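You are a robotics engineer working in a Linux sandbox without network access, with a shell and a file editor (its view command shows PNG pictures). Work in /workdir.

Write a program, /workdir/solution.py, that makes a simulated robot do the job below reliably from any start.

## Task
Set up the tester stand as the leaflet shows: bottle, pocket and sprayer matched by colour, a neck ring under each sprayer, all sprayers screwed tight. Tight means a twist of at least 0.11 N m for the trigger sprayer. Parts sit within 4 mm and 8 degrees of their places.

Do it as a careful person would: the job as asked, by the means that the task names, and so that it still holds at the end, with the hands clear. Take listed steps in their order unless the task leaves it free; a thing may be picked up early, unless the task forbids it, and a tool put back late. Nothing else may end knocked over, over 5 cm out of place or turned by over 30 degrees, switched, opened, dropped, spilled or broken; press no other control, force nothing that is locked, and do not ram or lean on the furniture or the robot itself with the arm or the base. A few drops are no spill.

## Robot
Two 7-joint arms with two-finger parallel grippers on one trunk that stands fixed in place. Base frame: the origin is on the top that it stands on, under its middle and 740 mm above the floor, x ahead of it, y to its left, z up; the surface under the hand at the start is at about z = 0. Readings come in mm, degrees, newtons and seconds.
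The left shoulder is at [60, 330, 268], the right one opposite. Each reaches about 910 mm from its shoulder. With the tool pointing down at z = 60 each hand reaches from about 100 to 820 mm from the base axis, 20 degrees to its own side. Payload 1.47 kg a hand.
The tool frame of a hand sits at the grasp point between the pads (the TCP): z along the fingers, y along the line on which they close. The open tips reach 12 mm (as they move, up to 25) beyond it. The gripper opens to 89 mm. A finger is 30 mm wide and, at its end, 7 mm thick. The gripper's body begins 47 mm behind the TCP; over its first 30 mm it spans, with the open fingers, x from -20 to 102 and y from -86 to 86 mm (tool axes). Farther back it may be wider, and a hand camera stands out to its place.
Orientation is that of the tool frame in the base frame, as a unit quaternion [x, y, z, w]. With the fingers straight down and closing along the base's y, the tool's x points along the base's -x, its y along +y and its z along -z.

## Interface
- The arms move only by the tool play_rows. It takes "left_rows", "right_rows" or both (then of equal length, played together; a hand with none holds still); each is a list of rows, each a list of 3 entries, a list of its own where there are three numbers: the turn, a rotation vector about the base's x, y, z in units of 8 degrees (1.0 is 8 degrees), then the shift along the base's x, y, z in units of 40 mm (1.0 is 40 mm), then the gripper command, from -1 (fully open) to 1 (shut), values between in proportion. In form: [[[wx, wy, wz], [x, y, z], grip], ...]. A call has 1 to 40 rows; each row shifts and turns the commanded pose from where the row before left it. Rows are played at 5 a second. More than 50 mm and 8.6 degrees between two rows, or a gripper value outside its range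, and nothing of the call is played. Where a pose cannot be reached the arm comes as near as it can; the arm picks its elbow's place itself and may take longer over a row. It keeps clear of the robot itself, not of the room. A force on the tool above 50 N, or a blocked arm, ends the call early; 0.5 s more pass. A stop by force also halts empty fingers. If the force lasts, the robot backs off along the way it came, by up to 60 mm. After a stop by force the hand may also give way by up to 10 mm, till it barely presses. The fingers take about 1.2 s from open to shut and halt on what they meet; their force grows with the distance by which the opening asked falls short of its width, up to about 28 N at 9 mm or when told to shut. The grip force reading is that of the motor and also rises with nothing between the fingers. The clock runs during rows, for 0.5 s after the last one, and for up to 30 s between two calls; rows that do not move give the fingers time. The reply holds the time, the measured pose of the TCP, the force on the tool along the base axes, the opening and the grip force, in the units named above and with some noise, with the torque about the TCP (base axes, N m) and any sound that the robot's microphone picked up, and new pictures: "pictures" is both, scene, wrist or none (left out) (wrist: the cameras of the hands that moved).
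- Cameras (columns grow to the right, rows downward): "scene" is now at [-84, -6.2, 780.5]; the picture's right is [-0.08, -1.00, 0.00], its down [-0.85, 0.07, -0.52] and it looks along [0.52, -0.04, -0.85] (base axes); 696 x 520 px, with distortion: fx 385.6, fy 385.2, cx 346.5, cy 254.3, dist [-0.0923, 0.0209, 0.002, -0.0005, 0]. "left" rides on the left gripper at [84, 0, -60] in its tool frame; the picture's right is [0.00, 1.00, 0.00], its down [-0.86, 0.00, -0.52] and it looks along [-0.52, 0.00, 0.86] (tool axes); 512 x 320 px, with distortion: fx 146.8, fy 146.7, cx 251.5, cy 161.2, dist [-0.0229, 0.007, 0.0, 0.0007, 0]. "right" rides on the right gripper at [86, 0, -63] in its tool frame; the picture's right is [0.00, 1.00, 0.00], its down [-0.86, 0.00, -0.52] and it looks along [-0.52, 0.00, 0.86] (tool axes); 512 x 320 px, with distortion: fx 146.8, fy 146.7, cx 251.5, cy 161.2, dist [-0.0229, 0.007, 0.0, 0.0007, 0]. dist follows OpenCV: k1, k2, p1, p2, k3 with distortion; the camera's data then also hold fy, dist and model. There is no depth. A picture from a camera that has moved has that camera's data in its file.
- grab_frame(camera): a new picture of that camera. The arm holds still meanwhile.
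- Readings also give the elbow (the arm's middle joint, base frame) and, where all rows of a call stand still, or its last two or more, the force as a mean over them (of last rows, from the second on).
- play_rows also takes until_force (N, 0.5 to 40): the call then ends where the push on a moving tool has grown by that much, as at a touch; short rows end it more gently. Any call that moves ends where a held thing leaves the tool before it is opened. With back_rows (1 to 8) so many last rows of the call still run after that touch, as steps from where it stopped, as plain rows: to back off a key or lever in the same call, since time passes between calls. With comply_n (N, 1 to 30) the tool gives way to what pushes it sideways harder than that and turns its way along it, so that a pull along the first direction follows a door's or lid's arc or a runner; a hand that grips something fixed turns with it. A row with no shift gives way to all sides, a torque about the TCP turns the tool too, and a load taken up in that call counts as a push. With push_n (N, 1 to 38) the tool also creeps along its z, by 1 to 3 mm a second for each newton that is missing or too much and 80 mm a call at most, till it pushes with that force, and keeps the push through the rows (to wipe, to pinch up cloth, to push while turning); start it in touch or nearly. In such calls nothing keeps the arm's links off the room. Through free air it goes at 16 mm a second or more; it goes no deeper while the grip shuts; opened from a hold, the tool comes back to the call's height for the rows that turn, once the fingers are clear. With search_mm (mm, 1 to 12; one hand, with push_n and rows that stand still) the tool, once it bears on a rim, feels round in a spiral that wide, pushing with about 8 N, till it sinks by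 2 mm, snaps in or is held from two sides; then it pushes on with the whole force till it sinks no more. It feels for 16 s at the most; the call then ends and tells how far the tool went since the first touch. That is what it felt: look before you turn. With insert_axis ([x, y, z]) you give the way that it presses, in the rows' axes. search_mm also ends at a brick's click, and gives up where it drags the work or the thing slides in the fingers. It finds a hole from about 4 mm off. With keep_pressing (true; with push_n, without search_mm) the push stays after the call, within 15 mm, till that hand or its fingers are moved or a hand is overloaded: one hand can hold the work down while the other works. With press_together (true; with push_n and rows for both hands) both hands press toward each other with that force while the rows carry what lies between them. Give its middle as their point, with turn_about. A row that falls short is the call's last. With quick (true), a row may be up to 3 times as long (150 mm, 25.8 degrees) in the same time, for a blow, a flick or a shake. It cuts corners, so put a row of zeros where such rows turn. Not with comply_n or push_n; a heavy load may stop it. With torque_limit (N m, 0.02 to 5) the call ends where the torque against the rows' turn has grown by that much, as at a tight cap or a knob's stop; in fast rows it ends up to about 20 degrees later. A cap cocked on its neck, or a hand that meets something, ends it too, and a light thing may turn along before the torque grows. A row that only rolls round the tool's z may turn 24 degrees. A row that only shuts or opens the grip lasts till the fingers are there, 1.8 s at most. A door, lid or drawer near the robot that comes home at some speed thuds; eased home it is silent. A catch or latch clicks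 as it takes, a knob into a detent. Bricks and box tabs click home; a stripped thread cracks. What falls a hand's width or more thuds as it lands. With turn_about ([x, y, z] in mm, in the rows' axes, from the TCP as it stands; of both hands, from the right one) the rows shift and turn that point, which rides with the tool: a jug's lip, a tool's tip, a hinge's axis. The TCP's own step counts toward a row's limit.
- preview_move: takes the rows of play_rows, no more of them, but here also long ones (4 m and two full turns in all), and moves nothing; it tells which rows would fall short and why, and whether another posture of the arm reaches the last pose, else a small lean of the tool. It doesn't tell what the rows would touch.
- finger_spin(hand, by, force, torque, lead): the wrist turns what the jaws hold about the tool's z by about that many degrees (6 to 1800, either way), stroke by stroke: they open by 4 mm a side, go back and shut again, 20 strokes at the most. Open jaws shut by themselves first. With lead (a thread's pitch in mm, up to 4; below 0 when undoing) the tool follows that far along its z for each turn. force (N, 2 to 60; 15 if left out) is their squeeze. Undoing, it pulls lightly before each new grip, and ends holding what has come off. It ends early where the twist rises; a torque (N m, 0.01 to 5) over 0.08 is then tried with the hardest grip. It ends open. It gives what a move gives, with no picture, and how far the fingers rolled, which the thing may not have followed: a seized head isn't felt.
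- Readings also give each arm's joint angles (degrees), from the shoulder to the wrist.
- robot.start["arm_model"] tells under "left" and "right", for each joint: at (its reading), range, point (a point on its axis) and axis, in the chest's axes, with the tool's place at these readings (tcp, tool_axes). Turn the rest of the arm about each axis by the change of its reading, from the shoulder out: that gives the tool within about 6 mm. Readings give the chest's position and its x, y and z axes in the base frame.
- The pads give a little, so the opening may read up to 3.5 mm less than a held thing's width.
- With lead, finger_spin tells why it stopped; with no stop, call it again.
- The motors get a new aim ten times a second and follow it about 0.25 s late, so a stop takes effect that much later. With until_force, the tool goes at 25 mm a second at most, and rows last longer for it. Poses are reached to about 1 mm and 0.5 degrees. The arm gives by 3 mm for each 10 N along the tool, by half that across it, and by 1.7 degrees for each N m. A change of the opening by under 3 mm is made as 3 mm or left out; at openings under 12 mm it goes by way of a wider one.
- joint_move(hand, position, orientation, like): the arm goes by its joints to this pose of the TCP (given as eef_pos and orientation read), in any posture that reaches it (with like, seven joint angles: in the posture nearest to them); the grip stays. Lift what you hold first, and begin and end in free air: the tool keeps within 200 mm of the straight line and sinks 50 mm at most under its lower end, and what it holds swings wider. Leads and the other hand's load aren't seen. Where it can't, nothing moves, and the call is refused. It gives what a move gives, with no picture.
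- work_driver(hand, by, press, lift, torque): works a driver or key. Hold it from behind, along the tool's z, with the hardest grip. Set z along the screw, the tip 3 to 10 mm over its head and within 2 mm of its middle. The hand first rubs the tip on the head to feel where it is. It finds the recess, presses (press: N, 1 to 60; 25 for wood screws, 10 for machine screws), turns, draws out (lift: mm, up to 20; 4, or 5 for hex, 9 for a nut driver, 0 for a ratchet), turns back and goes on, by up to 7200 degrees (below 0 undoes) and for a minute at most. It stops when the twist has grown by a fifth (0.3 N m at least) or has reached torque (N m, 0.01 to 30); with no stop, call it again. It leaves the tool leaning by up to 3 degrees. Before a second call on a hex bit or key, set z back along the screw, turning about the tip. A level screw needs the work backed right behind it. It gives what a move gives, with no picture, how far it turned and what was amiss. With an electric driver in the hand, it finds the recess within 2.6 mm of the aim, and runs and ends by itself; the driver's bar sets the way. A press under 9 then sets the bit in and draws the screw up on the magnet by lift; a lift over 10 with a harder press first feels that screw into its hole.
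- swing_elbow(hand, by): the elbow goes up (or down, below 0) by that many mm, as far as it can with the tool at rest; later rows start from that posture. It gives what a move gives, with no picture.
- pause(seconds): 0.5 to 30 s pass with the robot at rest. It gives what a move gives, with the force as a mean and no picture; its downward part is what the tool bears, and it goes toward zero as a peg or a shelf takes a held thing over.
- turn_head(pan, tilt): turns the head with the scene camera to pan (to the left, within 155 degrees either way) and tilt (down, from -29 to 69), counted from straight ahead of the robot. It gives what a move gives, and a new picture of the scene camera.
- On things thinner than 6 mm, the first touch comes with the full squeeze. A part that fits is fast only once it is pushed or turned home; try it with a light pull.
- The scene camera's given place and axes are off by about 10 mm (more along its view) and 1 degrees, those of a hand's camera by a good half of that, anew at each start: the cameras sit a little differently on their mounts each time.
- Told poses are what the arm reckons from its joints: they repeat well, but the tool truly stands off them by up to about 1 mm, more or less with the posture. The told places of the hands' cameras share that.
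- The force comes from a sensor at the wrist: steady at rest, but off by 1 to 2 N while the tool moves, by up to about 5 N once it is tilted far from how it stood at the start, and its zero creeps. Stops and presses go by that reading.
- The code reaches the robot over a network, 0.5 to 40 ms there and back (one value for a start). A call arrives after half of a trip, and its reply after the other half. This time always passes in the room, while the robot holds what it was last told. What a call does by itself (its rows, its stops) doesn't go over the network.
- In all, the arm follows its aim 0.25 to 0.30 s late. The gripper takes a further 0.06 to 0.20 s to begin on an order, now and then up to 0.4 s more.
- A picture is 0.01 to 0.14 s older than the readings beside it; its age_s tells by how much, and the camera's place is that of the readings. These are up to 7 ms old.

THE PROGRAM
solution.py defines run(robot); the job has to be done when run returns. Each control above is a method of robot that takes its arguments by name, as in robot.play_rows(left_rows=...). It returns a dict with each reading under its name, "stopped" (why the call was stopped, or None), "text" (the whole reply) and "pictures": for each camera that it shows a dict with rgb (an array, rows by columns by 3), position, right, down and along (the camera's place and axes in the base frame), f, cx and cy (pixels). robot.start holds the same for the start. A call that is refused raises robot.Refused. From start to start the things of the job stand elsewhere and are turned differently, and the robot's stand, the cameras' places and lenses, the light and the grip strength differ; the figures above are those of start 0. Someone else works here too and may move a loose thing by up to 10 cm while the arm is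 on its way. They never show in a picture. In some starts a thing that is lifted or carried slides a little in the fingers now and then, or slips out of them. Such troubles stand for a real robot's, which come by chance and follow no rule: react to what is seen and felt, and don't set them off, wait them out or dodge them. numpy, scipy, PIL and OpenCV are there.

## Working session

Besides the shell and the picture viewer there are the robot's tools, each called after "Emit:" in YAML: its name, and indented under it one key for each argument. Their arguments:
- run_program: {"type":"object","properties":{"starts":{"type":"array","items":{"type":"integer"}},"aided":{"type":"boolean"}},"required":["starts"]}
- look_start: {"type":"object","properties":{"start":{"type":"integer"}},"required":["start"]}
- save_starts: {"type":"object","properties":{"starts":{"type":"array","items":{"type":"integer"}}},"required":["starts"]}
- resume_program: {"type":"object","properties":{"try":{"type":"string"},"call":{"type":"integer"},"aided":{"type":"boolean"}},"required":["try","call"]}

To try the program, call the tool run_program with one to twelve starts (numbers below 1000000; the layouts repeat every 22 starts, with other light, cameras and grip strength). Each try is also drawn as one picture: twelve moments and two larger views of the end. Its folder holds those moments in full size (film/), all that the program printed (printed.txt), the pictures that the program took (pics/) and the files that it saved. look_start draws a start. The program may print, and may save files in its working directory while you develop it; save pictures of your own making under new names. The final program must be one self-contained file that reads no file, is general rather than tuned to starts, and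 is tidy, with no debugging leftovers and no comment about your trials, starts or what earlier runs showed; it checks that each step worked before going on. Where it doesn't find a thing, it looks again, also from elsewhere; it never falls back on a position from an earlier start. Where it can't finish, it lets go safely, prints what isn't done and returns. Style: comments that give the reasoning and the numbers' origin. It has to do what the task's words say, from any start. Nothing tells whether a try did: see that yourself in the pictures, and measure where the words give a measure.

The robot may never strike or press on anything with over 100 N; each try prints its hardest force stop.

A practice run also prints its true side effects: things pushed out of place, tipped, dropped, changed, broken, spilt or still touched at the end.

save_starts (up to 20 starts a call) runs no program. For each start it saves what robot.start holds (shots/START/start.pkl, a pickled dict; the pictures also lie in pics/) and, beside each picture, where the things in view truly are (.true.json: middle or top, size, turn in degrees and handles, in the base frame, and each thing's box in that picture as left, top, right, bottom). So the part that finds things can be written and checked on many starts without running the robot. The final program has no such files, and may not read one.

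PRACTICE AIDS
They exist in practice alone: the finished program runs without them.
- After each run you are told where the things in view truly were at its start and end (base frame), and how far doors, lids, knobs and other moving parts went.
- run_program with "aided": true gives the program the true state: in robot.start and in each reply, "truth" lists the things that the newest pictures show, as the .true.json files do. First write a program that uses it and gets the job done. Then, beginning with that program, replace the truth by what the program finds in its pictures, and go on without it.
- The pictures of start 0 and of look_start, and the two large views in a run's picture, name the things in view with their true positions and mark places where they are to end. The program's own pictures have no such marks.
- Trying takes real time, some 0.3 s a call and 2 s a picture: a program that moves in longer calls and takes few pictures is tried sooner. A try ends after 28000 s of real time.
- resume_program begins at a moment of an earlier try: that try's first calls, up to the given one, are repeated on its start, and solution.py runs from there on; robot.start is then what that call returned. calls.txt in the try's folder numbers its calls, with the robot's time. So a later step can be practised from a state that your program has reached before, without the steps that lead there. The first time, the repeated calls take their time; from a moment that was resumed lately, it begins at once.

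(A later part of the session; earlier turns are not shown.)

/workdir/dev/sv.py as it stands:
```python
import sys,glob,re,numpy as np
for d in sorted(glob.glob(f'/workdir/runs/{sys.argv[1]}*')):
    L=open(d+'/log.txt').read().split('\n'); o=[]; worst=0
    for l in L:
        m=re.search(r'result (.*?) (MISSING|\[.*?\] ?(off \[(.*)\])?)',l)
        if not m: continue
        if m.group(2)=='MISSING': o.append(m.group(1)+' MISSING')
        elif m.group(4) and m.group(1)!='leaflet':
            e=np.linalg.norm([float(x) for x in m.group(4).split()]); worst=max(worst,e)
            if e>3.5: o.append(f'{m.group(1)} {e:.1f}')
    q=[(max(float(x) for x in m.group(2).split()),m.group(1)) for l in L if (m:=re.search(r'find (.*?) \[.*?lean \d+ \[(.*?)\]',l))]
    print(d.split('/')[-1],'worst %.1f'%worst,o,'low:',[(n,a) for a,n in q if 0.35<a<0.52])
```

Emit:
run_program:
  starts: [35,39,40,41,42,43,44,45,46,47,55,57]
  aided: true

```text
start 35: the program ran to its end; ended at 165 s after 77 calls; force stops 0; side effects: none; picture: runs/039_start35/film.png
truly, at the start (base frame, mm): spray bottle middle [386.0, 101.0, 80.0], turned -154.0 degrees; neck ring middle [179.0, -192.0, 9.0], turned 87.0 degrees; spray bottle middle [491.0, 324.0, 80.0], turned -44.0 degrees; neck ring middle [299.0, -310.0, 9.0], turned -142.0 degrees; spray bottle middle [492.0, 183.0, 80.0], turned -76.0 degrees; neck ring middle [264.0, -406.0, 9.0], turned 108.0 degrees; spray bottle middle [306.0, 243.0, 80.0], turned -140.0 degrees; neck ring middle [391.0, -607.0, 9.0], turned 93.0 degrees; square post middle [274.0, 36.0, 8.0], turned -100.0 degrees; tester sign middle [161.0, 12.0, 45.0], turned 107.0 degrees; trigger sprayer middle [422.0, -380.0, 96.0],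 turned -90.0 degrees; trigger sprayer middle [422.0, -260.0, 96.0], turned -90.0 degrees; trigger sprayer middle [422.0, -440.0, 96.0], turned -90.0 degrees; trigger sprayer middle [422.0, -320.0, 96.0], turned -90.0 degrees; leaflet middle [683.0, 375.0, 133.0], turned -89.0 degrees
truly, at the end (base frame, mm): spray bottle middle [386.0, 101.0, 80.0], turned -154.0 degrees; neck ring middle [179.0, -192.0, 9.0], turned 87.0 degrees; spray bottle middle [491.0, 324.0, 80.0], turned -44.0 degrees; neck ring middle [299.0, -310.0, 9.0], turned -142.0 degrees; spray bottle middle [492.0, 183.0, 80.0], turned -76.0 degrees; neck ring middle [264.0, -406.0, 9.0], turned 108.0 degrees; spray bottle middle [306.0, 243.0, 80.0], turned -140.0 degrees; neck ring middle [391.0, -607.0, 9.0], turned 93.0 degrees; square post middle [274.0, 36.0, 8.0], turned -100.0 degrees; tester sign middle [161.0, 12.0, 45.0], turned 107.0 degrees; trigger sprayer middle [422.0, -380.0, 96.0], turned -90.0 degrees; trigger sprayer middle [422.0, -260.0, 96.0], turned -90.0 degrees; trigger sprayer middle [422.0, -440.0, 96.0], turned -90.0 degrees; trigger sprayer middle [422.0, -320.0, 96.0], turned -90.0 degrees

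start 39: the program ran to its end; ended at 139 s after 62 calls; force stops 0; side effects: none; picture: runs/039_start39/film.png
truly, at the start (base frame, mm): spray bottle middle [375.0, 456.0, 80.0], turned 172.0 degrees; neck ring middle [264.0, 74.0, 9.0], turned -150.0 degrees; spray bottle middle [476.0, 635.0, 80.0], turned -47.0 degrees; neck ring middle [125.0, -3.0, 9.0], turned -53.0 degrees; spray bottle middle [489.0, 478.0, 80.0], turned 173.0 degrees; neck ring middle [326.0, -100.0, 9.0], turned -81.0 degrees; spray bottle middle [399.0, 540.0, 80.0], turned -65.0 degrees; neck ring middle [221.0, -148.0, 9.0], turned -16.0 degrees; square post middle [216.0, 261.0, 8.0], turned -79.0 degrees; tester sign middle [103.0, 580.0, 45.0], turned -179.0 degrees; trigger sprayer middle [403.0, -128.0, 18.0], turned 26.0 degrees; trigger sprayer middle [354.0, 93.0, 13.0], turned -130.0 degrees; trigger sprayer middle [540.0, -104.0, 18.0], turned -103.0 degrees; trigger sprayer middle [422.0, -20.0, 96.0], turned -90.0 degrees; leaflet middle [659.0, 666.0, 133.0], turned -90.0 degrees
truly, at the end (base frame, mm): spray bottle middle [375.0, 456.0, 80.0], turned 172.0 degrees; neck ring middle [264.0, 74.0, 9.0], turned -150.0 degrees; spray bottle middle [476.0, 635.0, 80.0], turned -47.0 degrees; neck ring middle [125.0, -3.0, 9.0], turned -53.0 degrees; spray bottle middle [489.0, 478.0, 80.0], turned 173.0 degrees; neck ring middle [326.0, -100.0, 9.0], turned -81.0 degrees; spray bottle middle [399.0, 540.0, 80.0], turned -65.0 degrees; neck ring middle [221.0, -148.0, 9.0], turned -16.0 degrees; square post middle [216.0, 261.0, 8.0], turned -79.0 degrees; tester sign middle [103.0, 580.0, 45.0], turned -179.0 degrees; trigger sprayer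 middle [403.0, -128.0, 18.0], turned 26.0 degrees; trigger sprayer middle [354.0, 93.0, 13.0], turned -130.0 degrees; trigger sprayer middle [540.0, -104.0, 18.0], turned -103.0 degrees; trigger sprayer middle [422.0, -20.0, 96.0], turned -90.0 degrees

start 40: the program ran to its end; ended at 145 s after 68 calls; force stops 0; side effects: none; picture: runs/039_start40/film.png
truly, at the start (base frame, mm): spray bottle middle [384.0, 143.0, 80.0], turned -26.0 degrees; neck ring middle [226.0, -295.0, 9.0], turned 173.0 degrees; spray bottle middle [324.0, 435.0, 80.0], turned -62.0 degrees; neck ring middle [293.0, -369.0, 9.0], turned 10.0 degrees; spray bottle middle [479.0, 225.0, 80.0], turned 136.0 degrees; neck ring middle [176.0, -424.0, 9.0], turned -80.0 degrees; spray bottle middle [311.0, 237.0, 80.0], turned 123.0 degrees; neck ring middle [304.0, -550.0, 9.0], turned -91.0 degrees; square post middle [224.0, -62.0, 8.0], turned -86.0 degrees; tester sign middle [82.0, 202.0, 45.0], turned 51.0 degrees; trigger sprayer middle [422.0, -380.0, 96.0], turned -90.0 degrees; trigger sprayer middle [356.0, -199.0, 17.0], turned -95.0 degrees; trigger sprayer middle [422.0, -440.0, 96.0], turned -90.0 degrees; trigger sprayer middle [422.0, -320.0, 96.0], turned -90.0 degrees
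truly, at the end (base frame, mm): spray bottle middle [384.0, 143.0, 80.0], turned -26.0 degrees; neck ring middle [226.0, -295.0, 9.0], turned 173.0 degrees; spray bottle middle [324.0, 435.0, 80.0], turned -62.0 degrees; neck ring middle [293.0, -369.0, 9.0], turned 10.0 degrees; spray bottle middle [479.0, 225.0, 80.0], turned 136.0 degrees; neck ring middle [176.0, -424.0, 9.0], turned -80.0 degrees; spray bottle middle [311.0, 237.0, 80.0], turned 123.0 degrees; neck ring middle [304.0, -550.0, 9.0], turned -91.0 degrees; square post middle [224.0, -62.0, 8.0], turned -86.0 degrees; tester sign middle [82.0, 202.0, 45.0], turned 51.0 degrees; trigger sprayer middle [422.0, -380.0, 96.0], turned -90.0 degrees; trigger sprayer middle [356.0, -199.0, 17.0], turned -95.0 degrees; trigger sprayer middle [422.0, -440.0, 96.0], turned -90.0 degrees; trigger sprayer middle [422.0, -320.0, 96.0], turned -90.0 degrees

start 41: the program ran to its end; ended at 139 s after 64 calls; force stops 0; side effects: none; picture: runs/039_start41/film.png
truly, at the start (base frame, mm): spray bottle middle [202.0, 363.0, 80.0], turned 122.0 degrees; neck ring middle [221.0, -63.0, 9.0], turned 174.0 degrees; spray bottle middle [365.0, 513.0, 80.0], turned 154.0 degrees; neck ring middle [266.0, -175.0, 9.0], turned 140.0 degrees; spray bottle middle [348.0, 335.0, 80.0], turned 10.0 degrees; neck ring middle [111.0, -99.0, 9.0], turned -71.0 degrees; spray bottle middle [393.0, 418.0, 80.0], turned -68.0 degrees; neck ring middle [141.0, -222.0, 9.0], turned -175.0 degrees; square post middle [169.0, 80.0, 8.0], turned -96.0 degrees; tester sign middle [96.0, 509.0, 45.0], turned -75.0 degrees; trigger sprayer middle [372.0, -230.0, 96.0], turned -90.0 degrees; trigger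 sprayer middle [390.0, -44.0, 23.0], turned -24.0 degrees; trigger sprayer middle [334.0, -322.0, 18.0], turned -93.0 degrees; trigger sprayer middle [372.0, -170.0, 96.0], turned -90.0 degrees; leaflet middle [587.0, 550.0, 133.0], turned -89.0 degrees
truly, at the end (base frame, mm): spray bottle middle [202.0, 363.0, 80.0], turned 122.0 degrees; neck ring middle [221.0, -63.0, 9.0], turned 174.0 degrees; spray bottle middle [365.0, 513.0, 80.0], turned 154.0 degrees; neck ring middle [266.0, -175.0, 9.0], turned 140.0 degrees; spray bottle middle [348.0, 335.0, 80.0], turned 10.0 degrees; neck ring middle [111.0, -99.0, 9.0], turned -71.0 degrees; spray bottle middle [393.0, 418.0, 80.0], turned -68.0 degrees; neck ring middle [141.0, -222.0, 9.0], turned -175.0 degrees; square post middle [169.0, 80.0, 8.0], turned -96.0 degrees; tester sign middle [96.0, 509.0, 45.0], turned -75.0 degrees; trigger sprayer middle [372.0, -230.0, 96.0], turned -90.0 degrees; trigger sprayer middle [390.0, -44.0, 23.0], turned -24.0 degrees; trigger sprayer middle [334.0, -322.0, 18.0], turned -93.0 degrees; trigger sprayer middle [372.0, -170.0, 96.0], turned -90.0 degrees

start 42: the program ran to its end; ended at 145 s after 67 calls; force stops 0; side effects: none; picture: runs/039_start42/film.png
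truly, at the start (base frame, mm): spray bottle middle [403.0, 251.0, 80.0], turned 62.0 degrees; neck ring middle [234.0, -126.0, 9.0], turned 41.0 degrees; spray bottle middle [350.0, 547.0, 80.0], turned 48.0 degrees; neck ring middle [253.0, -256.0, 9.0], turned 77.0 degrees; spray bottle middle [326.0, 266.0, 80.0], turned -100.0 degrees; neck ring middle [322.0, -137.0, 9.0], turned -58.0 degrees; spray bottle middle [310.0, 386.0, 80.0], turned 47.0 degrees; neck ring middle [146.0, -267.0, 9.0], turned -51.0 degrees; square post middle [228.0, 60.0, 8.0], turned -101.0 degrees; tester sign middle [494.0, 357.0, 45.0], turned -93.0 degrees; trigger sprayer middle [422.0, -280.0, 96.0], turned -90.0 degrees; trigger sprayer middle [449.0, -116.0, 18.0], turned 163.0 degrees; trigger sprayer middle [415.0, -424.0, 15.0], turned -131.0 degrees; trigger sprayer middle [422.0, -220.0, 96.0], turned -90.0 degrees; leaflet middle [655.0, 459.0, 133.0], turned -92.0 degrees
truly, at the end (base frame, mm): spray bottle middle [403.0, 251.0, 80.0], turned 62.0 degrees; neck ring middle [234.0, -126.0, 9.0], turned 41.0 degrees; spray bottle middle [350.0, 547.0, 80.0], turned 48.0 degrees; neck ring middle [253.0, -256.0, 9.0], turned 77.0 degrees; spray bottle middle [326.0, 266.0, 80.0], turned -100.0 degrees; neck ring middle [322.0, -137.0, 9.0], turned -58.0 degrees; spray bottle middle [310.0, 386.0, 80.0], turned 47.0 degrees; neck ring middle [146.0, -267.0, 9.0], turned -51.0 degrees; square post middle [228.0, 60.0, 8.0], turned -101.0 degrees; tester sign middle [494.0, 357.0, 45.0], turned -93.0 degrees; trigger sprayer middle [422.0, -280.0, 96.0], turned -90.0 degrees; trigger sprayer middle [449.0, -116.0, 18.0], turned 163.0 degrees; trigger sprayer middle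 [415.0, -424.0, 15.0], turned -131.0 degrees; trigger sprayer middle [422.0, -220.0, 96.0], turned -90.0 degrees

start 43: the program ran to its end; ended at 147 s after 67 calls; force stops 0; side effects: none; picture: runs/039_start43/film.png
truly, at the start (base frame, mm): spray bottle middle [370.0, 149.0, 80.0], turned 95.0 degrees; neck ring middle [332.0, -212.0, 9.0], turned -88.0 degrees; spray bottle middle [395.0, 398.0, 80.0], turned -40.0 degrees; neck ring middle [271.0, -286.0, 9.0], turned 166.0 degrees; spray bottle middle [460.0, 136.0, 80.0], turned -54.0 degrees; neck ring middle [199.0, -333.0, 9.0], turned -160.0 degrees; spray bottle middle [452.0, 251.0, 80.0], turned -120.0 degrees; neck ring middle [197.0, -457.0, 9.0], turned 29.0 degrees; square post middle [236.0, -106.0, 8.0], turned -113.0 degrees; tester sign middle [172.0, 95.0, 45.0], turned 16.0 degrees; trigger sprayer middle [422.0, -380.0, 96.0], turned -90.0 degrees; trigger sprayer middle [467.0, -172.0, 18.0], turned -24.0 degrees; trigger sprayer middle [502.0, -480.0, 18.0], turned -132.0 degrees; trigger sprayer middle [508.0, -354.0, 18.0], turned 9.0 degrees; leaflet middle [670.0, 237.0, 133.0], turned -94.0 degrees
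truly, at the end (base frame, mm): spray bottle middle [370.0, 149.0, 80.0], turned 95.0 degrees; neck ring middle [332.0, -212.0, 9.0], turned -88.0 degrees; spray bottle middle [395.0, 398.0, 80.0], turned -40.0 degrees; neck ring middle [271.0, -286.0, 9.0], turned 166.0 degrees; spray bottle middle [460.0, 136.0, 80.0], turned -54.0 degrees; neck ring middle [199.0, -333.0, 9.0], turned -160.0 degrees; spray bottle middle [452.0, 251.0, 80.0], turned -120.0 degrees; neck ring middle [197.0, -457.0, 9.0], turned 29.0 degrees; square post middle [236.0, -106.0, 8.0], turned -113.0 degrees; tester sign middle [172.0, 95.0, 45.0], turned 16.0 degrees; trigger sprayer middle [422.0, -380.0, 96.0], turned -90.0 degrees; trigger sprayer middle [467.0, -172.0, 18.0], turned -24.0 degrees; trigger sprayer middle [502.0, -480.0, 18.0], turned -132.0 degrees; trigger sprayer middle [508.0, -354.0, 18.0], turned 9.0 degrees

start 44: the program ran to its end; ended at 148 s after 67 calls; force stops 0; side effects: none; picture: runs/039_start44/film.png
truly, at the start (base frame, mm): spray bottle middle [362.0, 150.0, 80.0], turned 9.0 degrees; neck ring middle [199.0, -247.0, 9.0], turned -180.0 degrees; spray bottle middle [381.0, 350.0, 80.0], turned -119.0 degrees; neck ring middle [317.0, -308.0, 9.0], turned -59.0 degrees; spray bottle middle [448.0, 240.0, 80.0], turned -176.0 degrees; neck ring middle [277.0, -376.0, 9.0], turned -93.0 degrees; spray bottle middle [228.0, 248.0, 80.0], turned -109.0 degrees; neck ring middle [337.0, -449.0, 9.0], turned 16.0 degrees; square post middle [258.0, -16.0, 8.0], turned -104.0 degrees; tester sign middle [505.0, 360.0, 45.0], turned -123.0 degrees; trigger sprayer middle [531.0, -331.0, 18.0], turned -164.0 degrees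; trigger sprayer middle [412.0, -192.0, 17.0], turned 88.0 degrees; trigger sprayer middle [422.0, -440.0, 96.0], turned -90.0 degrees; trigger sprayer middle [422.0, -320.0, 96.0], turned -90.0 degrees
truly, at the end (base frame, mm): spray bottle middle [362.0, 150.0, 80.0], turned 9.0 degrees; neck ring middle [199.0, -247.0, 9.0], turned -180.0 degrees; spray bottle middle [381.0, 350.0, 80.0], turned -119.0 degrees; neck ring middle [317.0, -308.0, 9.0], turned -59.0 degrees; spray bottle middle [448.0, 240.0, 80.0], turned -176.0 degrees; neck ring middle [277.0, -376.0, 9.0], turned -93.0 degrees; spray bottle middle [228.0, 248.0, 80.0], turned -109.0 degrees; neck ring middle [337.0, -449.0, 9.0], turned 16.0 degrees; square post middle [258.0, -16.0, 8.0], turned -104.0 degrees; tester sign middle [505.0, 360.0, 45.0], turned -123.0 degrees; trigger sprayer middle [531.0, -331.0, 18.0], turned -164.0 degrees; trigger sprayer middle [412.0, -192.0, 17.0], turned 88.0 degrees; trigger sprayer middle [422.0, -440.0, 96.0], turned -90.0 degrees; trigger sprayer middle [422.0, -320.0, 96.0], turned -90.0 degrees

start 45: the program ran to its end; ended at 180 s after 86 calls; force stops 0; side effects: none; picture: runs/039_start45/film.png
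truly, at the start (base frame, mm): spray bottle middle [309.0, 147.0, 80.0], turned 60.0 degrees; neck ring middle [338.0, -225.0, 9.0], turned -7.0 degrees; spray bottle middle [357.0, 445.0, 80.0], turned 164.0 degrees; neck ring middle [331.0, -306.0, 9.0], turned -151.0 degrees; spray bottle middle [420.0, 136.0, 80.0], turned -134.0 degrees; neck ring middle [269.0, -378.0, 9.0], turned 62.0 degrees; spray bottle middle [329.0, 294.0, 80.0], turned -141.0 degrees; neck ring middle [299.0, -489.0, 9.0], turned 43.0 degrees; square post middle [220.0, 15.0, 8.0], turned -86.0 degrees; tester sign middle [85.0, 181.0, 45.0], turned 49.0 degrees; trigger sprayer middle [354.0, -371.0, 18.0], turned -61.0 degrees; trigger sprayer middle [442.0, -209.0, 21.0], turned 148.0 degrees; trigger sprayer middle [410.0, -527.0, 18.0], turned 169.0 degrees; trigger sprayer middle [506.0, -315.0, 18.0], turned -58.0 degrees
truly, at the end (base frame, mm): spray bottle middle [309.0, 147.0, 80.0], turned 60.0 degrees; neck ring middle [338.0, -225.0, 9.0], turned -7.0 degrees; spray bottle middle [357.0, 445.0, 80.0], turned 164.0 degrees; neck ring middle [331.0, -306.0, 9.0], turned -151.0 degrees; spray bottle middle [420.0, 136.0, 80.0], turned -134.0 degrees; neck ring middle [269.0, -378.0, 9.0], turned 62.0 degrees; spray bottle middle [329.0, 294.0, 80.0], turned -141.0 degrees; neck ring middle [299.0, -489.0, 9.0], turned 43.0 degrees; square post middle [220.0, 15.0, 8.0], turned -86.0 degrees; tester sign middle [85.0, 181.0, 45.0], turned 49.0 degrees; trigger sprayer middle [354.0, -371.0, 18.0], turned -61.0 degrees; trigger sprayer middle [442.0, -209.0, 21.0], turned 148.0 degrees; trigger sprayer middle [410.0, -527.0, 18.0], turned 169.0 degrees; trigger sprayer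 middle [506.0, -315.0, 18.0], turned -58.0 degrees

start 46: the program ran to its end; ended at 146 s after 67 calls; force stops 0; side effects: none; picture: runs/039_start46/film.png
truly, at the start (base frame, mm): spray bottle middle [339.0, 250.0, 80.0], turned -114.0 degrees; neck ring middle [303.0, -175.0, 9.0], turned 32.0 degrees; spray bottle middle [360.0, 452.0, 80.0], turned -162.0 degrees; neck ring middle [233.0, -251.0, 9.0], turned 99.0 degrees; spray bottle middle [514.0, 249.0, 80.0], turned -63.0 degrees; neck ring middle [196.0, -361.0, 9.0], turned -167.0 degrees; spray bottle middle [238.0, 328.0, 80.0], turned -32.0 degrees; neck ring middle [321.0, -372.0, 9.0], turned 54.0 degrees; square post middle [240.0, 25.0, 8.0], turned -91.0 degrees; tester sign middle [143.0, 102.0, 45.0], turned -102.0 degrees; trigger sprayer middle [323.0, -293.0, 18.0], turned 5.0 degrees; trigger sprayer middle [411.0, -120.0, 18.0], turned 168.0 degrees; trigger sprayer middle [427.0, -433.0, 15.0], turned -120.0 degrees; trigger sprayer middle [422.0, -220.0, 96.0], turned -90.0 degrees; leaflet middle [667.0, 441.0, 133.0], turned -89.0 degrees
truly, at the end (base frame, mm): spray bottle middle [339.0, 250.0, 80.0], turned -114.0 degrees; neck ring middle [303.0, -175.0, 9.0], turned 32.0 degrees; spray bottle middle [360.0, 452.0, 80.0], turned -162.0 degrees; neck ring middle [233.0, -251.0, 9.0], turned 99.0 degrees; spray bottle middle [514.0, 249.0, 80.0], turned -63.0 degrees; neck ring middle [196.0, -361.0, 9.0], turned -167.0 degrees; spray bottle middle [238.0, 328.0, 80.0], turned -32.0 degrees; neck ring middle [321.0, -372.0, 9.0], turned 54.0 degrees; square post middle [240.0, 25.0, 8.0], turned -91.0 degrees; tester sign middle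 [143.0, 102.0, 45.0], turned -102.0 degrees; trigger sprayer middle [323.0, -293.0, 18.0], turned 5.0 degrees; trigger sprayer middle [411.0, -120.0, 18.0], turned 168.0 degrees; trigger sprayer middle [427.0, -433.0, 15.0], turned -120.0 degrees; trigger sprayer middle [422.0, -220.0, 96.0], turned -90.0 degrees

start 47: the program ran to its end; ended at 147 s after 69 calls; force stops 0; side effects: none; picture: runs/039_start47/film.png
truly, at the start (base frame, mm): spray bottle middle [302.0, 161.0, 80.0], turned 113.0 degrees; neck ring middle [338.0, -193.0, 9.0], turned -120.0 degrees; spray bottle middle [415.0, 324.0, 80.0], turned 88.0 degrees; neck ring middle [247.0, -269.0, 9.0], turned 94.0 degrees; spray bottle middle [443.0, 159.0, 80.0], turned 76.0 degrees; neck ring middle [170.0, -417.0, 9.0], turned -95.0 degrees; spray bottle middle [286.0, 277.0, 80.0], turned -68.0 degrees; neck ring middle [268.0, -458.0, 9.0], turned -64.0 degrees; square post middle [229.0, -108.0, 8.0], turned -81.0 degrees; tester sign middle [196.0, 289.0, 45.0], turned 66.0 degrees; trigger sprayer middle [422.0, -380.0, 96.0], turned -90.0 degrees; trigger sprayer middle [422.0, -260.0, 96.0], turned -90.0 degrees; trigger sprayer middle [405.0, -477.0, 18.0], turned -130.0 degrees; trigger sprayer middle [422.0, -320.0, 96.0], turned -90.0 degrees; leaflet middle [677.0, 302.0, 133.0], turned -90.0 degrees
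truly, at the end (base frame, mm): spray bottle middle [302.0, 161.0, 80.0], turned 113.0 degrees; neck ring middle [338.0, -193.0, 9.0], turned -120.0 degrees; spray bottle middle [415.0, 324.0, 80.0], turned 88.0 degrees; neck ring middle [247.0, -269.0, 9.0], turned 94.0 degrees; spray bottle middle [443.0, 159.0, 80.0], turned 76.0 degrees; neck ring middle [170.0, -417.0, 9.0], turned -95.0 degrees; spray bottle middle [286.0, 277.0, 80.0], turned -68.0 degrees; neck ring middle [268.0, -458.0, 9.0], turned -64.0 degrees; square post middle [229.0, -108.0, 8.0], turned -81.0 degrees; tester sign middle [196.0, 289.0, 45.0], turned 66.0 degrees; trigger sprayer middle [422.0, -380.0, 96.0], turned -90.0 degrees; trigger sprayer middle [422.0, -260.0, 96.0], turned -90.0 degrees; trigger sprayer middle [405.0, -477.0, 18.0], turned -130.0 degrees; trigger sprayer middle [422.0, -320.0, 96.0], turned -90.0 degrees

start 55: the program ran to its end; ended at 142 s after 64 calls; force stops 0; side effects: none; picture: runs/039_start55/film.png
truly, at the start (base frame, mm): spray bottle middle [209.0, 53.0, 80.0], turned -132.0 degrees; neck ring middle [184.0, -300.0, 9.0], turned 159.0 degrees; spray bottle middle [252.0, 314.0, 80.0], turned -92.0 degrees; neck ring middle [208.0, -397.0, 9.0], turned -81.0 degrees; spray bottle middle [314.0, 91.0, 80.0], turned -62.0 degrees; neck ring middle [228.0, -473.0, 9.0], turned 104.0 degrees; spray bottle middle [160.0, 219.0, 80.0], turned -118.0 degrees; neck ring middle [86.0, -455.0, 9.0], turned 6.0 degrees; square post middle [104.0, -116.0, 8.0], turned -92.0 degrees; tester sign middle [80.0, 159.0, 45.0], turned 74.0 degrees; trigger sprayer middle [322.0, -430.0, 96.0], turned -90.0 degrees; trigger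 sprayer middle [415.0, -279.0, 15.0], turned -53.0 degrees; trigger sprayer middle [409.0, -554.0, 18.0], turned -153.0 degrees; trigger sprayer middle [435.0, -364.0, 18.0], turned -124.0 degrees
truly, at the end (base frame, mm): spray bottle middle [209.0, 53.0, 80.0], turned -132.0 degrees; neck ring middle [184.0, -300.0, 9.0], turned 159.0 degrees; spray bottle middle [252.0, 314.0, 80.0], turned -92.0 degrees; neck ring middle [208.0, -397.0, 9.0], turned -81.0 degrees; spray bottle middle [314.0, 91.0, 80.0], turned -62.0 degrees; neck ring middle [228.0, -473.0, 9.0], turned 104.0 degrees; spray bottle middle [160.0, 219.0, 80.0], turned -118.0 degrees; neck ring middle [86.0, -455.0, 9.0], turned 6.0 degrees; square post middle [104.0, -116.0, 8.0], turned -92.0 degrees; tester sign middle [80.0, 159.0, 45.0], turned 74.0 degrees; trigger sprayer middle [322.0, -430.0, 96.0], turned -90.0 degrees; trigger sprayer middle [415.0, -279.0, 15.0], turned -53.0 degrees; trigger sprayer middle [409.0, -554.0, 18.0], turned -153.0 degrees; trigger sprayer middle [435.0, -364.0, 18.0], turned -124.0 degrees

start 57: the program ran to its end; ended at 145 s after 67 calls; force stops 0; side effects: none; picture: runs/039_start57/film.png
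truly, at the start (base frame, mm): spray bottle middle [386.0, 101.0, 80.0], turned -154.0 degrees; neck ring middle [179.0, -192.0, 9.0], turned 87.0 degrees; spray bottle middle [491.0, 324.0, 80.0], turned -44.0 degrees; neck ring middle [299.0, -310.0, 9.0], turned -142.0 degrees; spray bottle middle [492.0, 183.0, 80.0], turned -76.0 degrees; neck ring middle [264.0, -406.0, 9.0], turned 108.0 degrees; spray bottle middle [306.0, 243.0, 80.0], turned -140.0 degrees; neck ring middle [391.0, -607.0, 9.0], turned 93.0 degrees; square post middle [274.0, 36.0, 8.0], turned -100.0 degrees; tester sign middle [161.0, 12.0, 45.0], turned 107.0 degrees; trigger sprayer middle [422.0, -380.0, 96.0], turned -90.0 degrees; trigger sprayer middle [422.0, -260.0, 96.0], turned -90.0 degrees; trigger sprayer middle [422.0, -440.0, 96.0], turned -90.0 degrees; trigger sprayer middle [422.0, -320.0, 96.0], turned -90.0 degrees
truly, at the end (base frame, mm): spray bottle middle [386.0, 101.0, 80.0], turned -154.0 degrees; neck ring middle [179.0, -192.0, 9.0], turned 87.0 degrees; spray bottle middle [491.0, 324.0, 80.0], turned -44.0 degrees; neck ring middle [299.0, -310.0, 9.0], turned -142.0 degrees; spray bottle middle [492.0, 183.0, 80.0], turned -76.0 degrees; neck ring middle [264.0, -406.0, 9.0], turned 108.0 degrees; spray bottle middle [306.0, 243.0, 80.0], turned -140.0 degrees; neck ring middle [391.0, -607.0, 9.0], turned 93.0 degrees; square post middle [274.0, 36.0, 8.0], turned -100.0 degrees; tester sign middle [161.0, 12.0, 45.0], turned 107.0 degrees; trigger sprayer middle [422.0, -380.0, 96.0], turned -90.0 degrees; trigger sprayer middle [422.0, -260.0, 96.0], turned -90.0 degrees; trigger sprayer middle [422.0, -440.0, 96.0], turned -90.0 degrees; trigger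 sprayer middle [422.0, -320.0, 96.0], turned -90.0 degrees
```

```bash
cd /workdir/dev; python sv.py 039 | cut -c1-260
```

```text
039_start35 worst 1.7 [] low: [('ring', 0.39), ('ring', 0.5)]
039_start39 worst 2.1 [] low: []
039_start40 worst 1.5 [] low: []
039_start41 worst 1.4 [] low: [('green bottle', 0.47)]
039_start42 worst 412.6 ['white bottle 412.6'] low: [('white bottle', 0.49)]
039_start43 worst 1.3 [] low: [('blue sprayer', 0.36)]
039_start44 worst 1.8 [] low: []
039_start45 worst 2.6 [] low: [('green bottle', 0.41)]
039_start46 worst 1.3 [] low: []
039_start47 worst 3.1 [] low: [('rack', 0.44)]
039_start55 worst 2.3 [] low: []
039_start57 worst 2.6 [] low: [('rack', 0.47)]
```

```bash
cd /workdir/dev; ls; wc -l s*.py; cat s7_bench.py
```

```text
b1.py
b2.py
build.py
cal012.pkl
dv.py
ed.py
l1.py
lg.sh
mc.py
mc2.py
offl.py
old
reg.py
regs.py
s0_debug.py
s1_geom.py
s2_shapes.py
s3_view.py
s4_arm.py
s5_motion.py
s6_search.py
s7_bench.py
s8_hands.py
s9_job.py
show.py
sm.sh
sv.py
t10.py
t11.py
t12.py
t3.py
t4.py
t5.py
t6.py
t7.py
t8.py
t9.py
v1.py
v2.py
v3.py
x1.py
    45 s0_debug.py
   257 s1_geom.py
    64 s2_shapes.py
   237 s3_view.py
   154 s4_arm.py
   262 s5_motion.py
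   107 s6_search.py
   358 s7_bench.py
   432 s8_hands.py
   346 s9_job.py
    18 show.py
    12 sv.py
  2292 total
from s6_search import *  #DEV

# ---------------------------------------------------------------- what the robot knows of the table

# The turns after which each kind looks and fits as before.
HALF_TURNS = [turn(Z, yaw) for yaw in (0, 180)]
ALIKE = {'bottle': HALF_TURNS, 'sign': HALF_TURNS, 'ring': [turn(Z, yaw) for yaw in range(0, 360, 15)],
         'post': [turn(Z, yaw) @ turn(X, flip) for yaw in range(0, 360, 90) for flip in (0, 180)],
         'sprayer': [np.eye(4)]}
# How each kind can lie, the handiest way first: which direction of its own is up, and after how much
# yaw it looks the same again.
USUAL_RESTS = {'stand': [(Z, 360)], 'leaflet': [(Z, 360)], 'rack': [(Z, 180)], 'bottle': [(Z, 180)],
               'ring': [(Z, 1)], 'sprayer': [((0, 1, -0.04), 360), ((0, -1, -0.04), 360)],
               'post': [(X, 180)], 'sign': [(Z, 180)]}
ODD_RESTS = {'bottle': [(X, 360), (Y, 360)], 'ring': [((1, 0, -0.17), 360), (-Z, 1)], 'post': [(Z, 90)],
             'sign': [((0, 0.475, 1), 360), ((1, 0, -0.16), 360)]}
# What has fallen onto something else may lie any way up: 160 directions, spread by the golden angle.
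ANY_REST = [(moved(turn(Z, 137.5 * k), (math.sqrt(1 - z * z), 0, z)), 360)
            for k, z in enumerate(np.linspace(-0.995, 0.995, 160))]
# A thing that is there has over half of its outline on edges; a wrong guess has up to about 0.4.
THERE, GONE = 0.43, 0.29
# The pads fix a held thing along their closing line; it can slide across them and swing between them.
IN_HAND, SIDE_ON, ACROSS_HAND = (1, 0.3, 1, 0.3, 1, 0.5), (4, 0.3, 3, 0.3, 3, 0.5), (2, 0.7, 2, 3, 3, 2)
SLIDES = [np.zeros(6)] + [np.eye(6)[axis] * amount for axis, amounts in (
    (2, (3, 6, 9, 13)), (4, (4, -4, 9, -9, 15, -15, 24, -24)), (0, (4, -4, 8, -8))) for amount in amounts]
# High views for the left hand, mirrored for the right: the spot from the stand's middle, azimuth and pitch.
SURVEY = (((0, 330), -90, 80), ((-40, 200), 180, 80), ((-20, 330), 90, 75), ((0, 0), 90, 70), ((0, 0), -90, 70))
ALL_OVER = [np.array([330.0, y, 0]) for y in (0, -300, 300, -560, 600)]     # views of these spots cover the table
GUARD = 20      # the robot's own guard keeps its arms about this much farther apart than their balls need


def other(hand):
    return HANDS[1 - HANDS.index(hand)]


def rests_of(thing):
    return USUAL_RESTS[thing.kind] + ODD_RESTS.get(thing.kind, [])


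def play_of(thing):
    """What stands square on the table can only shift and turn on it; what lies may also rock a little."""
    square = abs(wrap(lean(thing.pose), 90 if thing.kind == 'post' else 360)) < 0.1
    return STANDING if square else LYING


def rivals(thing, pose):
    """The poses that may have been mistaken for pose: a lying post is as grey and as wide as its own shadow."""
    across = np.cross(pose[:3, 2], Z)
    return [shift(*across * way) @ pose for way in (8, -8, 16, -16) if thing.kind == 'post']


def in_sight(thing, views):
    """The largest share of the thing that lies in one of the pictures and is not behind the robot."""
    return max(view.unblocked(thing.points()).mean() for view in views)


def around(point, reach):
    """The part of the table within reach of point."""
    middle = np.clip(point[:2], *np.transpose(TABLE))
    return tuple((max(low, value - reach), min(high, value + reach)) for value, (low, high) in zip(middle, TABLE))


class Bench:
    """The things as last seen, the looking that finds them and the moves that keep clear of them."""

    def __init__(self, robot):
        self.robot = robot
        self.stand, self.rack = Thing('stand', stand_shape()), Thing('rack', rack_shape())
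        self.leaflet = Thing('leaflet', leaflet_shape())
        self.bottles = {colour: Thing('bottle', bottle_shape(colour), colour=colour) for colour in COLOURS}
        self.sprayers = {colour: Thing('sprayer', sprayer_shape(colour), colour=colour) for colour in COLOURS}
        self.rings = [Thing('ring', ring_shape()) for _ in COLOURS]
        self.post, self.sign = Thing('post', post_shape()), Thing('sign', sign_shape())
        # In the order of the search: what is found is masked, so the large and the coloured come first.
        self.things = [self.stand, self.leaflet, *reversed(self.bottles.values()), self.rack, *self.rings,
                       self.post, *reversed(self.sprayers.values()), self.sign]
        self.fixed = {self.stand, self.rack, self.leaflet}      # with what has been put in its place
        self.grips = {}         # for each hand that holds something: the thing and its pose in the tool frame
        self.last_seen = {}     # the pose of each thing when it went missing
        self.given_up = set()   # the things that were sought in vain
        self.bound_for = {}     # the pose to which each thing was being carried
        self.random = np.random.default_rng(0)
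        DEBUG.bench = self  #DEV

    def known(self, *without):
        """The things that have a pose, the held ones brought up to date."""
        for hand, (thing, grip) in self.grips.items():
            thing.pose = self.robot.pose(hand) @ grip
        return [thing for thing in self.things if thing.pose is not None and thing not in without]

    def forget(self, thing):
        self.last_seen[thing], thing.pose = thing.pose, None
        self.fixed.discard(thing)
        self.given_up.discard(thing)

    def hands_for(self, point):
        """Both hands, the nearer one first."""
        return sorted(HANDS, key=lambda hand: np.linalg.norm(self.robot.arms[hand].foot - point))

    def rack_holes(self):
        """The poses in which a sprayer can hang in the rack."""
        return [] if self.rack.pose is None else [self.rack.pose @ shift(0, y, RACK_TOP) @ half
                                                  for y in RACK_HOLES for half in HALF_TURNS]

    # ------------------------------------------------------------ moving

    def load(self, hand):
        return self.grips[hand][0].put(self.grips[hand][1]) if hand in self.grips else None

    def parked_parts(self, hand):
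        arm = self.robot.arms[hand]
        return [MAST, *arm.parts(arm.parked, arm.tool(arm.parked), WIDE, GUARD)]

    def space(self, hand, *without, arm_parts=None):
        """The room for a hand. The other arm counts as parked unless it holds something."""
        if arm_parts is None:
            arm_parts = self.robot.parts(other(hand)) if other(hand) in self.grips else self.parked_parts(other(hand))
        return Space(self.robot.arms[hand], self.known(*without, *self.grips.get(hand, ())[:1]) + arm_parts)

    def route(self, hand, goal, space, like=None):
        return space.route(self.robot.joints(hand), goal, self.robot.opening(hand), self.load(hand), like)

    def back_off(self, hand):
        """Moves the hand some 70 mm, by touch, in the direction in which it has most room."""
        robot, space = self.robot, self.space(hand, arm_parts=self.robot.parts(other(hand)))
        start, opening, load, options = robot.pose(hand), robot.opening(hand), self.load(hand), []
        # Some of the directions are drawn by lot, so that a way that was refused is not planned again.
        for direction in [Z, -start[:3, 2], *unit(self.random.normal(size=(12, 3)) + Z)]:
            poses = leg(start, shift(*70 * direction) @ start, 12)
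            postures = space.arm.track(robot.joints(hand), poses)
            if postures and direction[2] > -0.1:
                # Grazing something on the way weighs most, then a tight spot at its end.
                cost = 100 * space.crowding(poses, opening, 5, load) + space.crowding(poses[-1:], opening, 40, load)
                cost += 1e3 * (not space.admits(postures[-1:], opening, 3, load)) + self.random.random()
                options.append((cost, poses[-1]))
        if options:
            DEBUG.log('  back off', hand, (min(options, key=lambda option: option[0])[1] - start)[:3, 3], min(option[0] for option in options))  #DEV
            robot.touch(hand, min(options, key=lambda option: option[0])[1], 8)

    def move(self, hand, goal, space, like=None):
        """Goes to goal. Where there is no way, or the robot balks, it backs off and plans anew."""
        for _ in range(4):
            with contextlib.suppress(Balked):
                if way := self.route(hand, goal, space, like):
                    self.robot.travel(hand, way)
                    return
            DEBUG.log('  balked' if way else '  no way', hand, goal[:3, 3])  #DEV
            self.back_off(hand)
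        raise Trouble(f'the {hand} hand has no free way to where it is needed')

    def park(self, hand):
        aside = self.robot.arms[hand].tool(self.robot.arms[hand].parked)
        if apart(self.robot.pose(hand), aside) > 20:
            self.move(hand, aside, self.space(hand, arm_parts=self.robot.parts(other(hand))))

    def travel(self, hand, goal, like=None):
        """The robot does not keep its two hands apart, so an idle one is parked first."""
        if other(hand) not in self.grips:
            self.park(other(hand))
        self.move(hand, goal, self.space(hand), like)

    def view_from(self, hand, spot, distance, azimuth, pitch, floor=OVERHEAD):
        """A list of one picture from about there, with all of the hand above floor; empty if it cannot get there."""
        space, inward = self.space(hand), unit((self.robot.arms[hand].foot - spot) * (1, 1, 0))
        for nearer, swung in ((0, 0), (0, 25), (0, -25), (70, 0), (-70, 0), (140, 0), (140, 30), (140, -30)):
            pose = viewpoint(spot + nearer * inward, distance, azimuth + swung, pitch)
            pose = raised(pose, max(floor - moved(pose, carried_points(WIDE, None, 10.0))[:, 2].min(), 0))
            if space.fits(pose, WIDE, 3) and self.route(hand, pose, space):
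                with contextlib.suppress(Trouble):
                    self.travel(hand, pose)
                    if self.robot.asked[hand] < WIDE:       # the fingers get out of the picture
                        self.robot.open_to(hand, WIDE)
                    return [self.robot.view(hand)]
        return []

    # ------------------------------------------------------------ finding

    def settle(self, thing, pose, views, reaches=(5, 4, 3, 2, 1.5)):
        """The thing fitted from pose on to the six views that show most of it, and how well it matches."""
        guess, others = thing.put(pose), self.known(thing)
        views = sorted(views, key=lambda view: -len(view.outline(guess, others)[0]))[:6]
        fit(views, [guess], others, play_of(guess), reaches)
        # Two things cannot be in one place, and a corner that peeps from behind the robot proves nothing.
        shared = np.mean(Space(None, others + [MAST]).tree.query(guess.points(), distance_upper_bound=2)[0] < 2)
        possible = shared < 0.15 or pose is self.bound_for.get(thing)
        return guess.pose, match(views, guess, others)[0] * possible * (in_sight(guess, views) > 0.4)

    def choose(self, thing, guesses, views, *reaches):
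        """Gives the thing the best of these poses, if the views bear it out."""
        results = [self.settle(thing, guess, views, *reaches) for guess in guesses]
        best = max(results, key=lambda result: result[1])[0]
        results += [self.settle(thing, rival, views, *reaches) for rival in rivals(thing, best)]
        pose, quality = max(results, key=lambda result: result[1])
        DEBUG.log('find', thing.name, thing.put(pose).middle(), f'lean {lean(pose):.0f}', np.array([q for _, q in results]), DEBUG.off(self.robot, thing.put(pose)))  #DEV
        # Some of the rack may be under the white sprayer, which is not yet known.
        thing.pose = pose if quality > (GONE if thing is self.rack else THERE) else None

    def find_full_rack(self, views, area):
        """Sprayers that hang in the rack hide much of it. But the coloured ones are plain, and tell where it is."""
        coloured = [self.sprayers[colour] for colour in COLOURS[1:]]
        for sprayer in coloured:
            if sprayer.pose is None:
                guesses = scan(views, sprayer, [(Z, 360)], self.known(), area, 4, RACK_TOP - TUBE)
                self.choose(sprayer, [raised(guess, RACK_TOP - guess[2, 3]) for guess in guesses], views)
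        if hanging := [sprayer.pose for sprayer in coloured if sprayer.pose is not None and lean(sprayer.pose) < 1]:
            self.choose(self.rack, [pose @ shift(0, -y, -RACK_TOP) for pose in hanging for y in RACK_HOLES], views)

    def find(self, views, area=TABLE, fallen=False):
        """Searches the views for the things that are missing."""
        for thing in self.things:
            if thing is self.rack and thing.pose is None:
                self.find_full_rack(views, area)
            if thing is self.sprayers[COLOURS[-1]] and self.rack.pose is not None:
                for sprayer in reversed(self.sprayers.values()):
                    if sprayer.pose is None:
                        self.choose(sprayer, self.rack_holes(), views)
            if thing.pose is None:
                # The scan tells the leaflet's yaw poorly, so more of its guesses are tried.
                guesses = scan(views, thing, rests_of(thing) if fallen else USUAL_RESTS[thing.kind], self.known(), area,
                               24 if thing is self.leaflet else 10 if fallen else 5)
                guesses += [poses[thing] for poses in (self.last_seen, self.bound_for) if thing in poses]
                self.choose(thing, guesses, views)

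    def calibrate(self, views, reaches):
        """The stand has sharp edges and a known size, so views of it from several sides tell the cameras' errors."""
        cameras = list({view.camera: None for view in views})
        fit(views, [self.stand], self.known(self.stand), STANDING, reaches, cameras=cameras)

    def find_stand(self, first_guess):
        """Looks from both hands at first_guess and, if need be, all over the table; gives the pictures."""
        for spot in [first_guess, *ALL_OVER[:3]]:
            views = [view for hand, side in zip(HANDS, (1, -1)) for (x, y), azimuth, pitch in SURVEY
                     for view in self.view_from(hand, spot + (x, y * side, 0), 430, azimuth * side, pitch, 320)]
            for guess in scan(views, self.stand, USUAL_RESTS['stand'], [], TABLE, 3) if views else ():
                self.stand.pose = guess
                self.calibrate(views, (10, 8, 6, 4, 3, 2, 1.5))
                if match(views, self.stand, [])[0] > THERE:
                    return views
                self.stand.pose = None
                for view in views:
                    view.camera.error = np.eye(4)
        raise Trouble('the stand was not found')

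    def survey(self):
        """Looks the table over from above, corrects the cameras and finds the things."""
        robot = self.robot
        for hand in HANDS:      # over the leaflet, 265 mm tall, which has not been found yet
            robot.asked[hand] = WIDE
            robot.go(hand, raised(robot.pose(hand), max(380 - robot.pose(hand)[2, 3], 0)))
        for hand in HANDS:
            self.park(hand)
        scene = robot.view('scene')
        rough = scan([scene], self.stand, USUAL_RESTS['stand'], [], TABLE, 1)[0]
        views = self.find_stand(rough[:3, 3])
        if offset(self.stand, rough, self.stand.pose) < 60:
            # The head camera saw the stand at rough; it is turned and shifted so as to see it where it is.
            scene.camera.error = inverse(scene.told) @ self.stand.pose @ inverse(rough) @ scene.told
            fit([scene], [self.stand], [], FIXED, (8, 6, 4, 3, 2, 1.5), cameras=[scene.camera])
        self.find(views + [scene])
        # Only near views tell a camera's shift from its tilt.
        for hand in reversed(HANDS):
            for azimuth, pitch in ((180, 60), (0, 75)):
                views += self.view_from(hand, self.stand.pose[:3, 3], 230, azimuth, pitch,
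                                        90 if len(self.known()) == len(self.things) else OVERHEAD)
        self.calibrate(views, (4, 3, 2, 1.5))
        fit([scene], [self.stand], [], FIXED, cameras=[scene.camera])
        for thing in self.known(self.stand):
            thing.pose = self.settle(thing, thing.pose, views + [scene])[0]
        DEBUG.log('stand', self.stand.pose[:3, 3], heading(self.stand.pose), *[np.r_[c.error[:3, 3], rotvec(c.error) * 10] for c in robot.cameras.values()])  #DEV
        self.seek_all()

    def seek(self, thing):
        """Looks for a thing from three sides if it is missing: where it last was, at the rack, then all over."""
        spots = [thing.put(self.last_seen[thing]).middle()] if thing in self.last_seen else []
        spots += [self.rack.middle()] if self.rack.pose is not None and thing.kind == 'sprayer' else []
        for spot in spots + ALL_OVER:
            if thing.pose is not None:
                return
            DEBUG.tag = 'seek'  #DEV
            spot = np.r_[np.clip(spot[0], 150, 560), spot[1], 20]
            hand = self.hands_for(spot)[0]
            floor = 320 if self.leaflet.pose is None else OVERHEAD
            swung = self.random.uniform(-45, 45) * (thing in self.given_up)     # a second search is from other sides
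            views = [view for azimuth in (70, 180, -70)
                     for view in self.view_from(hand, spot, 320, azimuth + swung, 60, floor)]
            if views:
                self.refresh(views)     # its fall may have moved others
                self.find(views, around(spot, 350), fallen=True)
            if views and thing.pose is None and thing in self.last_seen:
                guesses = scan(views, thing, ANY_REST, self.known(), around(spot, 170), 30, 200)
                self.choose(thing, guesses, views, (10, 8, 6, 5, 4, 3, 2, 1.5))
        if thing.pose is None:
            self.given_up.add(thing)
            raise Trouble(f'the {thing.name} was not found')

    def seek_all(self):
        """Looks once for each thing that is missing, as what is not known might be knocked over."""
        for thing in self.things:
            if thing not in self.given_up:
                with contextlib.suppress(Trouble):
                    self.seek(thing)

    def refresh(self, views, target=None):
        """Checks the loose things in new pictures and corrects target; tells whether all were where they had been."""
        lost = []
        for thing in self.known(*self.fixed, *(held for held, _ in self.grips.values())):
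            others = self.known(thing)
            if thing is target or (in_sight(thing, views) > 0.8 and match(views, thing, others)[1] > 80):
                # From one side, a bottle's outline says little about its yaw.
                play = (5, 5, 0.7, 1.5, 1.5, 0.4 if thing.kind == 'bottle' else 5)
                guesses = [thing.put(pose) for pose in [thing.pose, *rivals(thing, thing.pose)]]
                for guess in guesses:
                    fit(views, [guess], others, np.minimum(play_of(thing), play), (5, 4, 3, 2, 1.5))
                seen = max(guesses, key=lambda guess: match(views, guess, others)[0])
                quality = match(views, seen, others)[0]
                DEBUG.log('  see', thing.name, seen.middle() - thing.middle(), quality, DEBUG.off(self.robot, seen)) if thing is target or quality < 0.4 else 0  #DEV
                if quality < (THERE if thing is target else GONE):
                    lost.append(thing)
                elif thing is target:
                    thing.pose = seen.pose
        for thing in lost:
            self.forget(thing)
        return not lost

    def inspect(self, hand, from_side):
        """Measures the held thing with its hand's camera and, if asked, from the side. Gives the pictures.

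        A swing between the pads hardly shows in the hand's own camera, which lies in the plane of the swing,
        so the other hand then looks along the line on which the pads close.
        """
        (thing, grip), tool, watcher, views = self.grips[hand], self.robot.pose(hand), other(hand), []
        if from_side:
            spot = thing.put(tool @ grip).middle()
            x, y, _ = tool[:3, 1] * np.sign(tool[:3, 1] @ (spot - self.robot.arms[watcher].foot))
            # The finished sprayers' heads are 240 mm up.
            views = self.view_from(watcher, spot, 230, math.degrees(math.atan2(y, x)), 25, 265)
            self.park(watcher)
        views.append(self.robot.view(hand))
        self.measure(hand, views, SIDE_ON if len(views) == 2 else IN_HAND)
        return views

    def measure(self, hand, views, play):
        """Finds how the held thing sits in the fingers, where it may have slid or swung."""
        thing, grip = self.grips[hand]
        tool, others, results = self.robot.pose(hand), self.known(thing), []
        for slide in SLIDES:
            seen = thing.put(tool @ twist(slide) @ grip)
            fit(views, [seen], others, play, (3, 2, 1.5, 1.5), frame=tool @ shift(z=10))
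            # Its weight draws it out along the fingers; any other slide has to be much plainer to be believed.
            doubt = 0.02 if slide[2] else 0.14 * any(slide)
            results.append((match(views, seen, others)[0] - doubt, seen.pose))
            if results[-1][0] > 0.58:
                break
        quality, pose = max(results, key=lambda result: result[0])
        DEBUG.log('  held', thing.name, (inverse(tool) @ pose)[:3, 3] - grip[:3, 3], rotvec(inverse(tool) @ pose @ inverse(grip)), quality, len(results), DEBUG.off(self.robot, thing), DEBUG.off(self.robot, thing.put(pose)))  #DEV
        if quality < GONE or not self.robot.holds(hand):
            raise Trouble(f'the {thing.name} is not to be seen in the {hand} hand')
        self.grips[hand], thing.pose = (thing, inverse(tool) @ pose), pose
```

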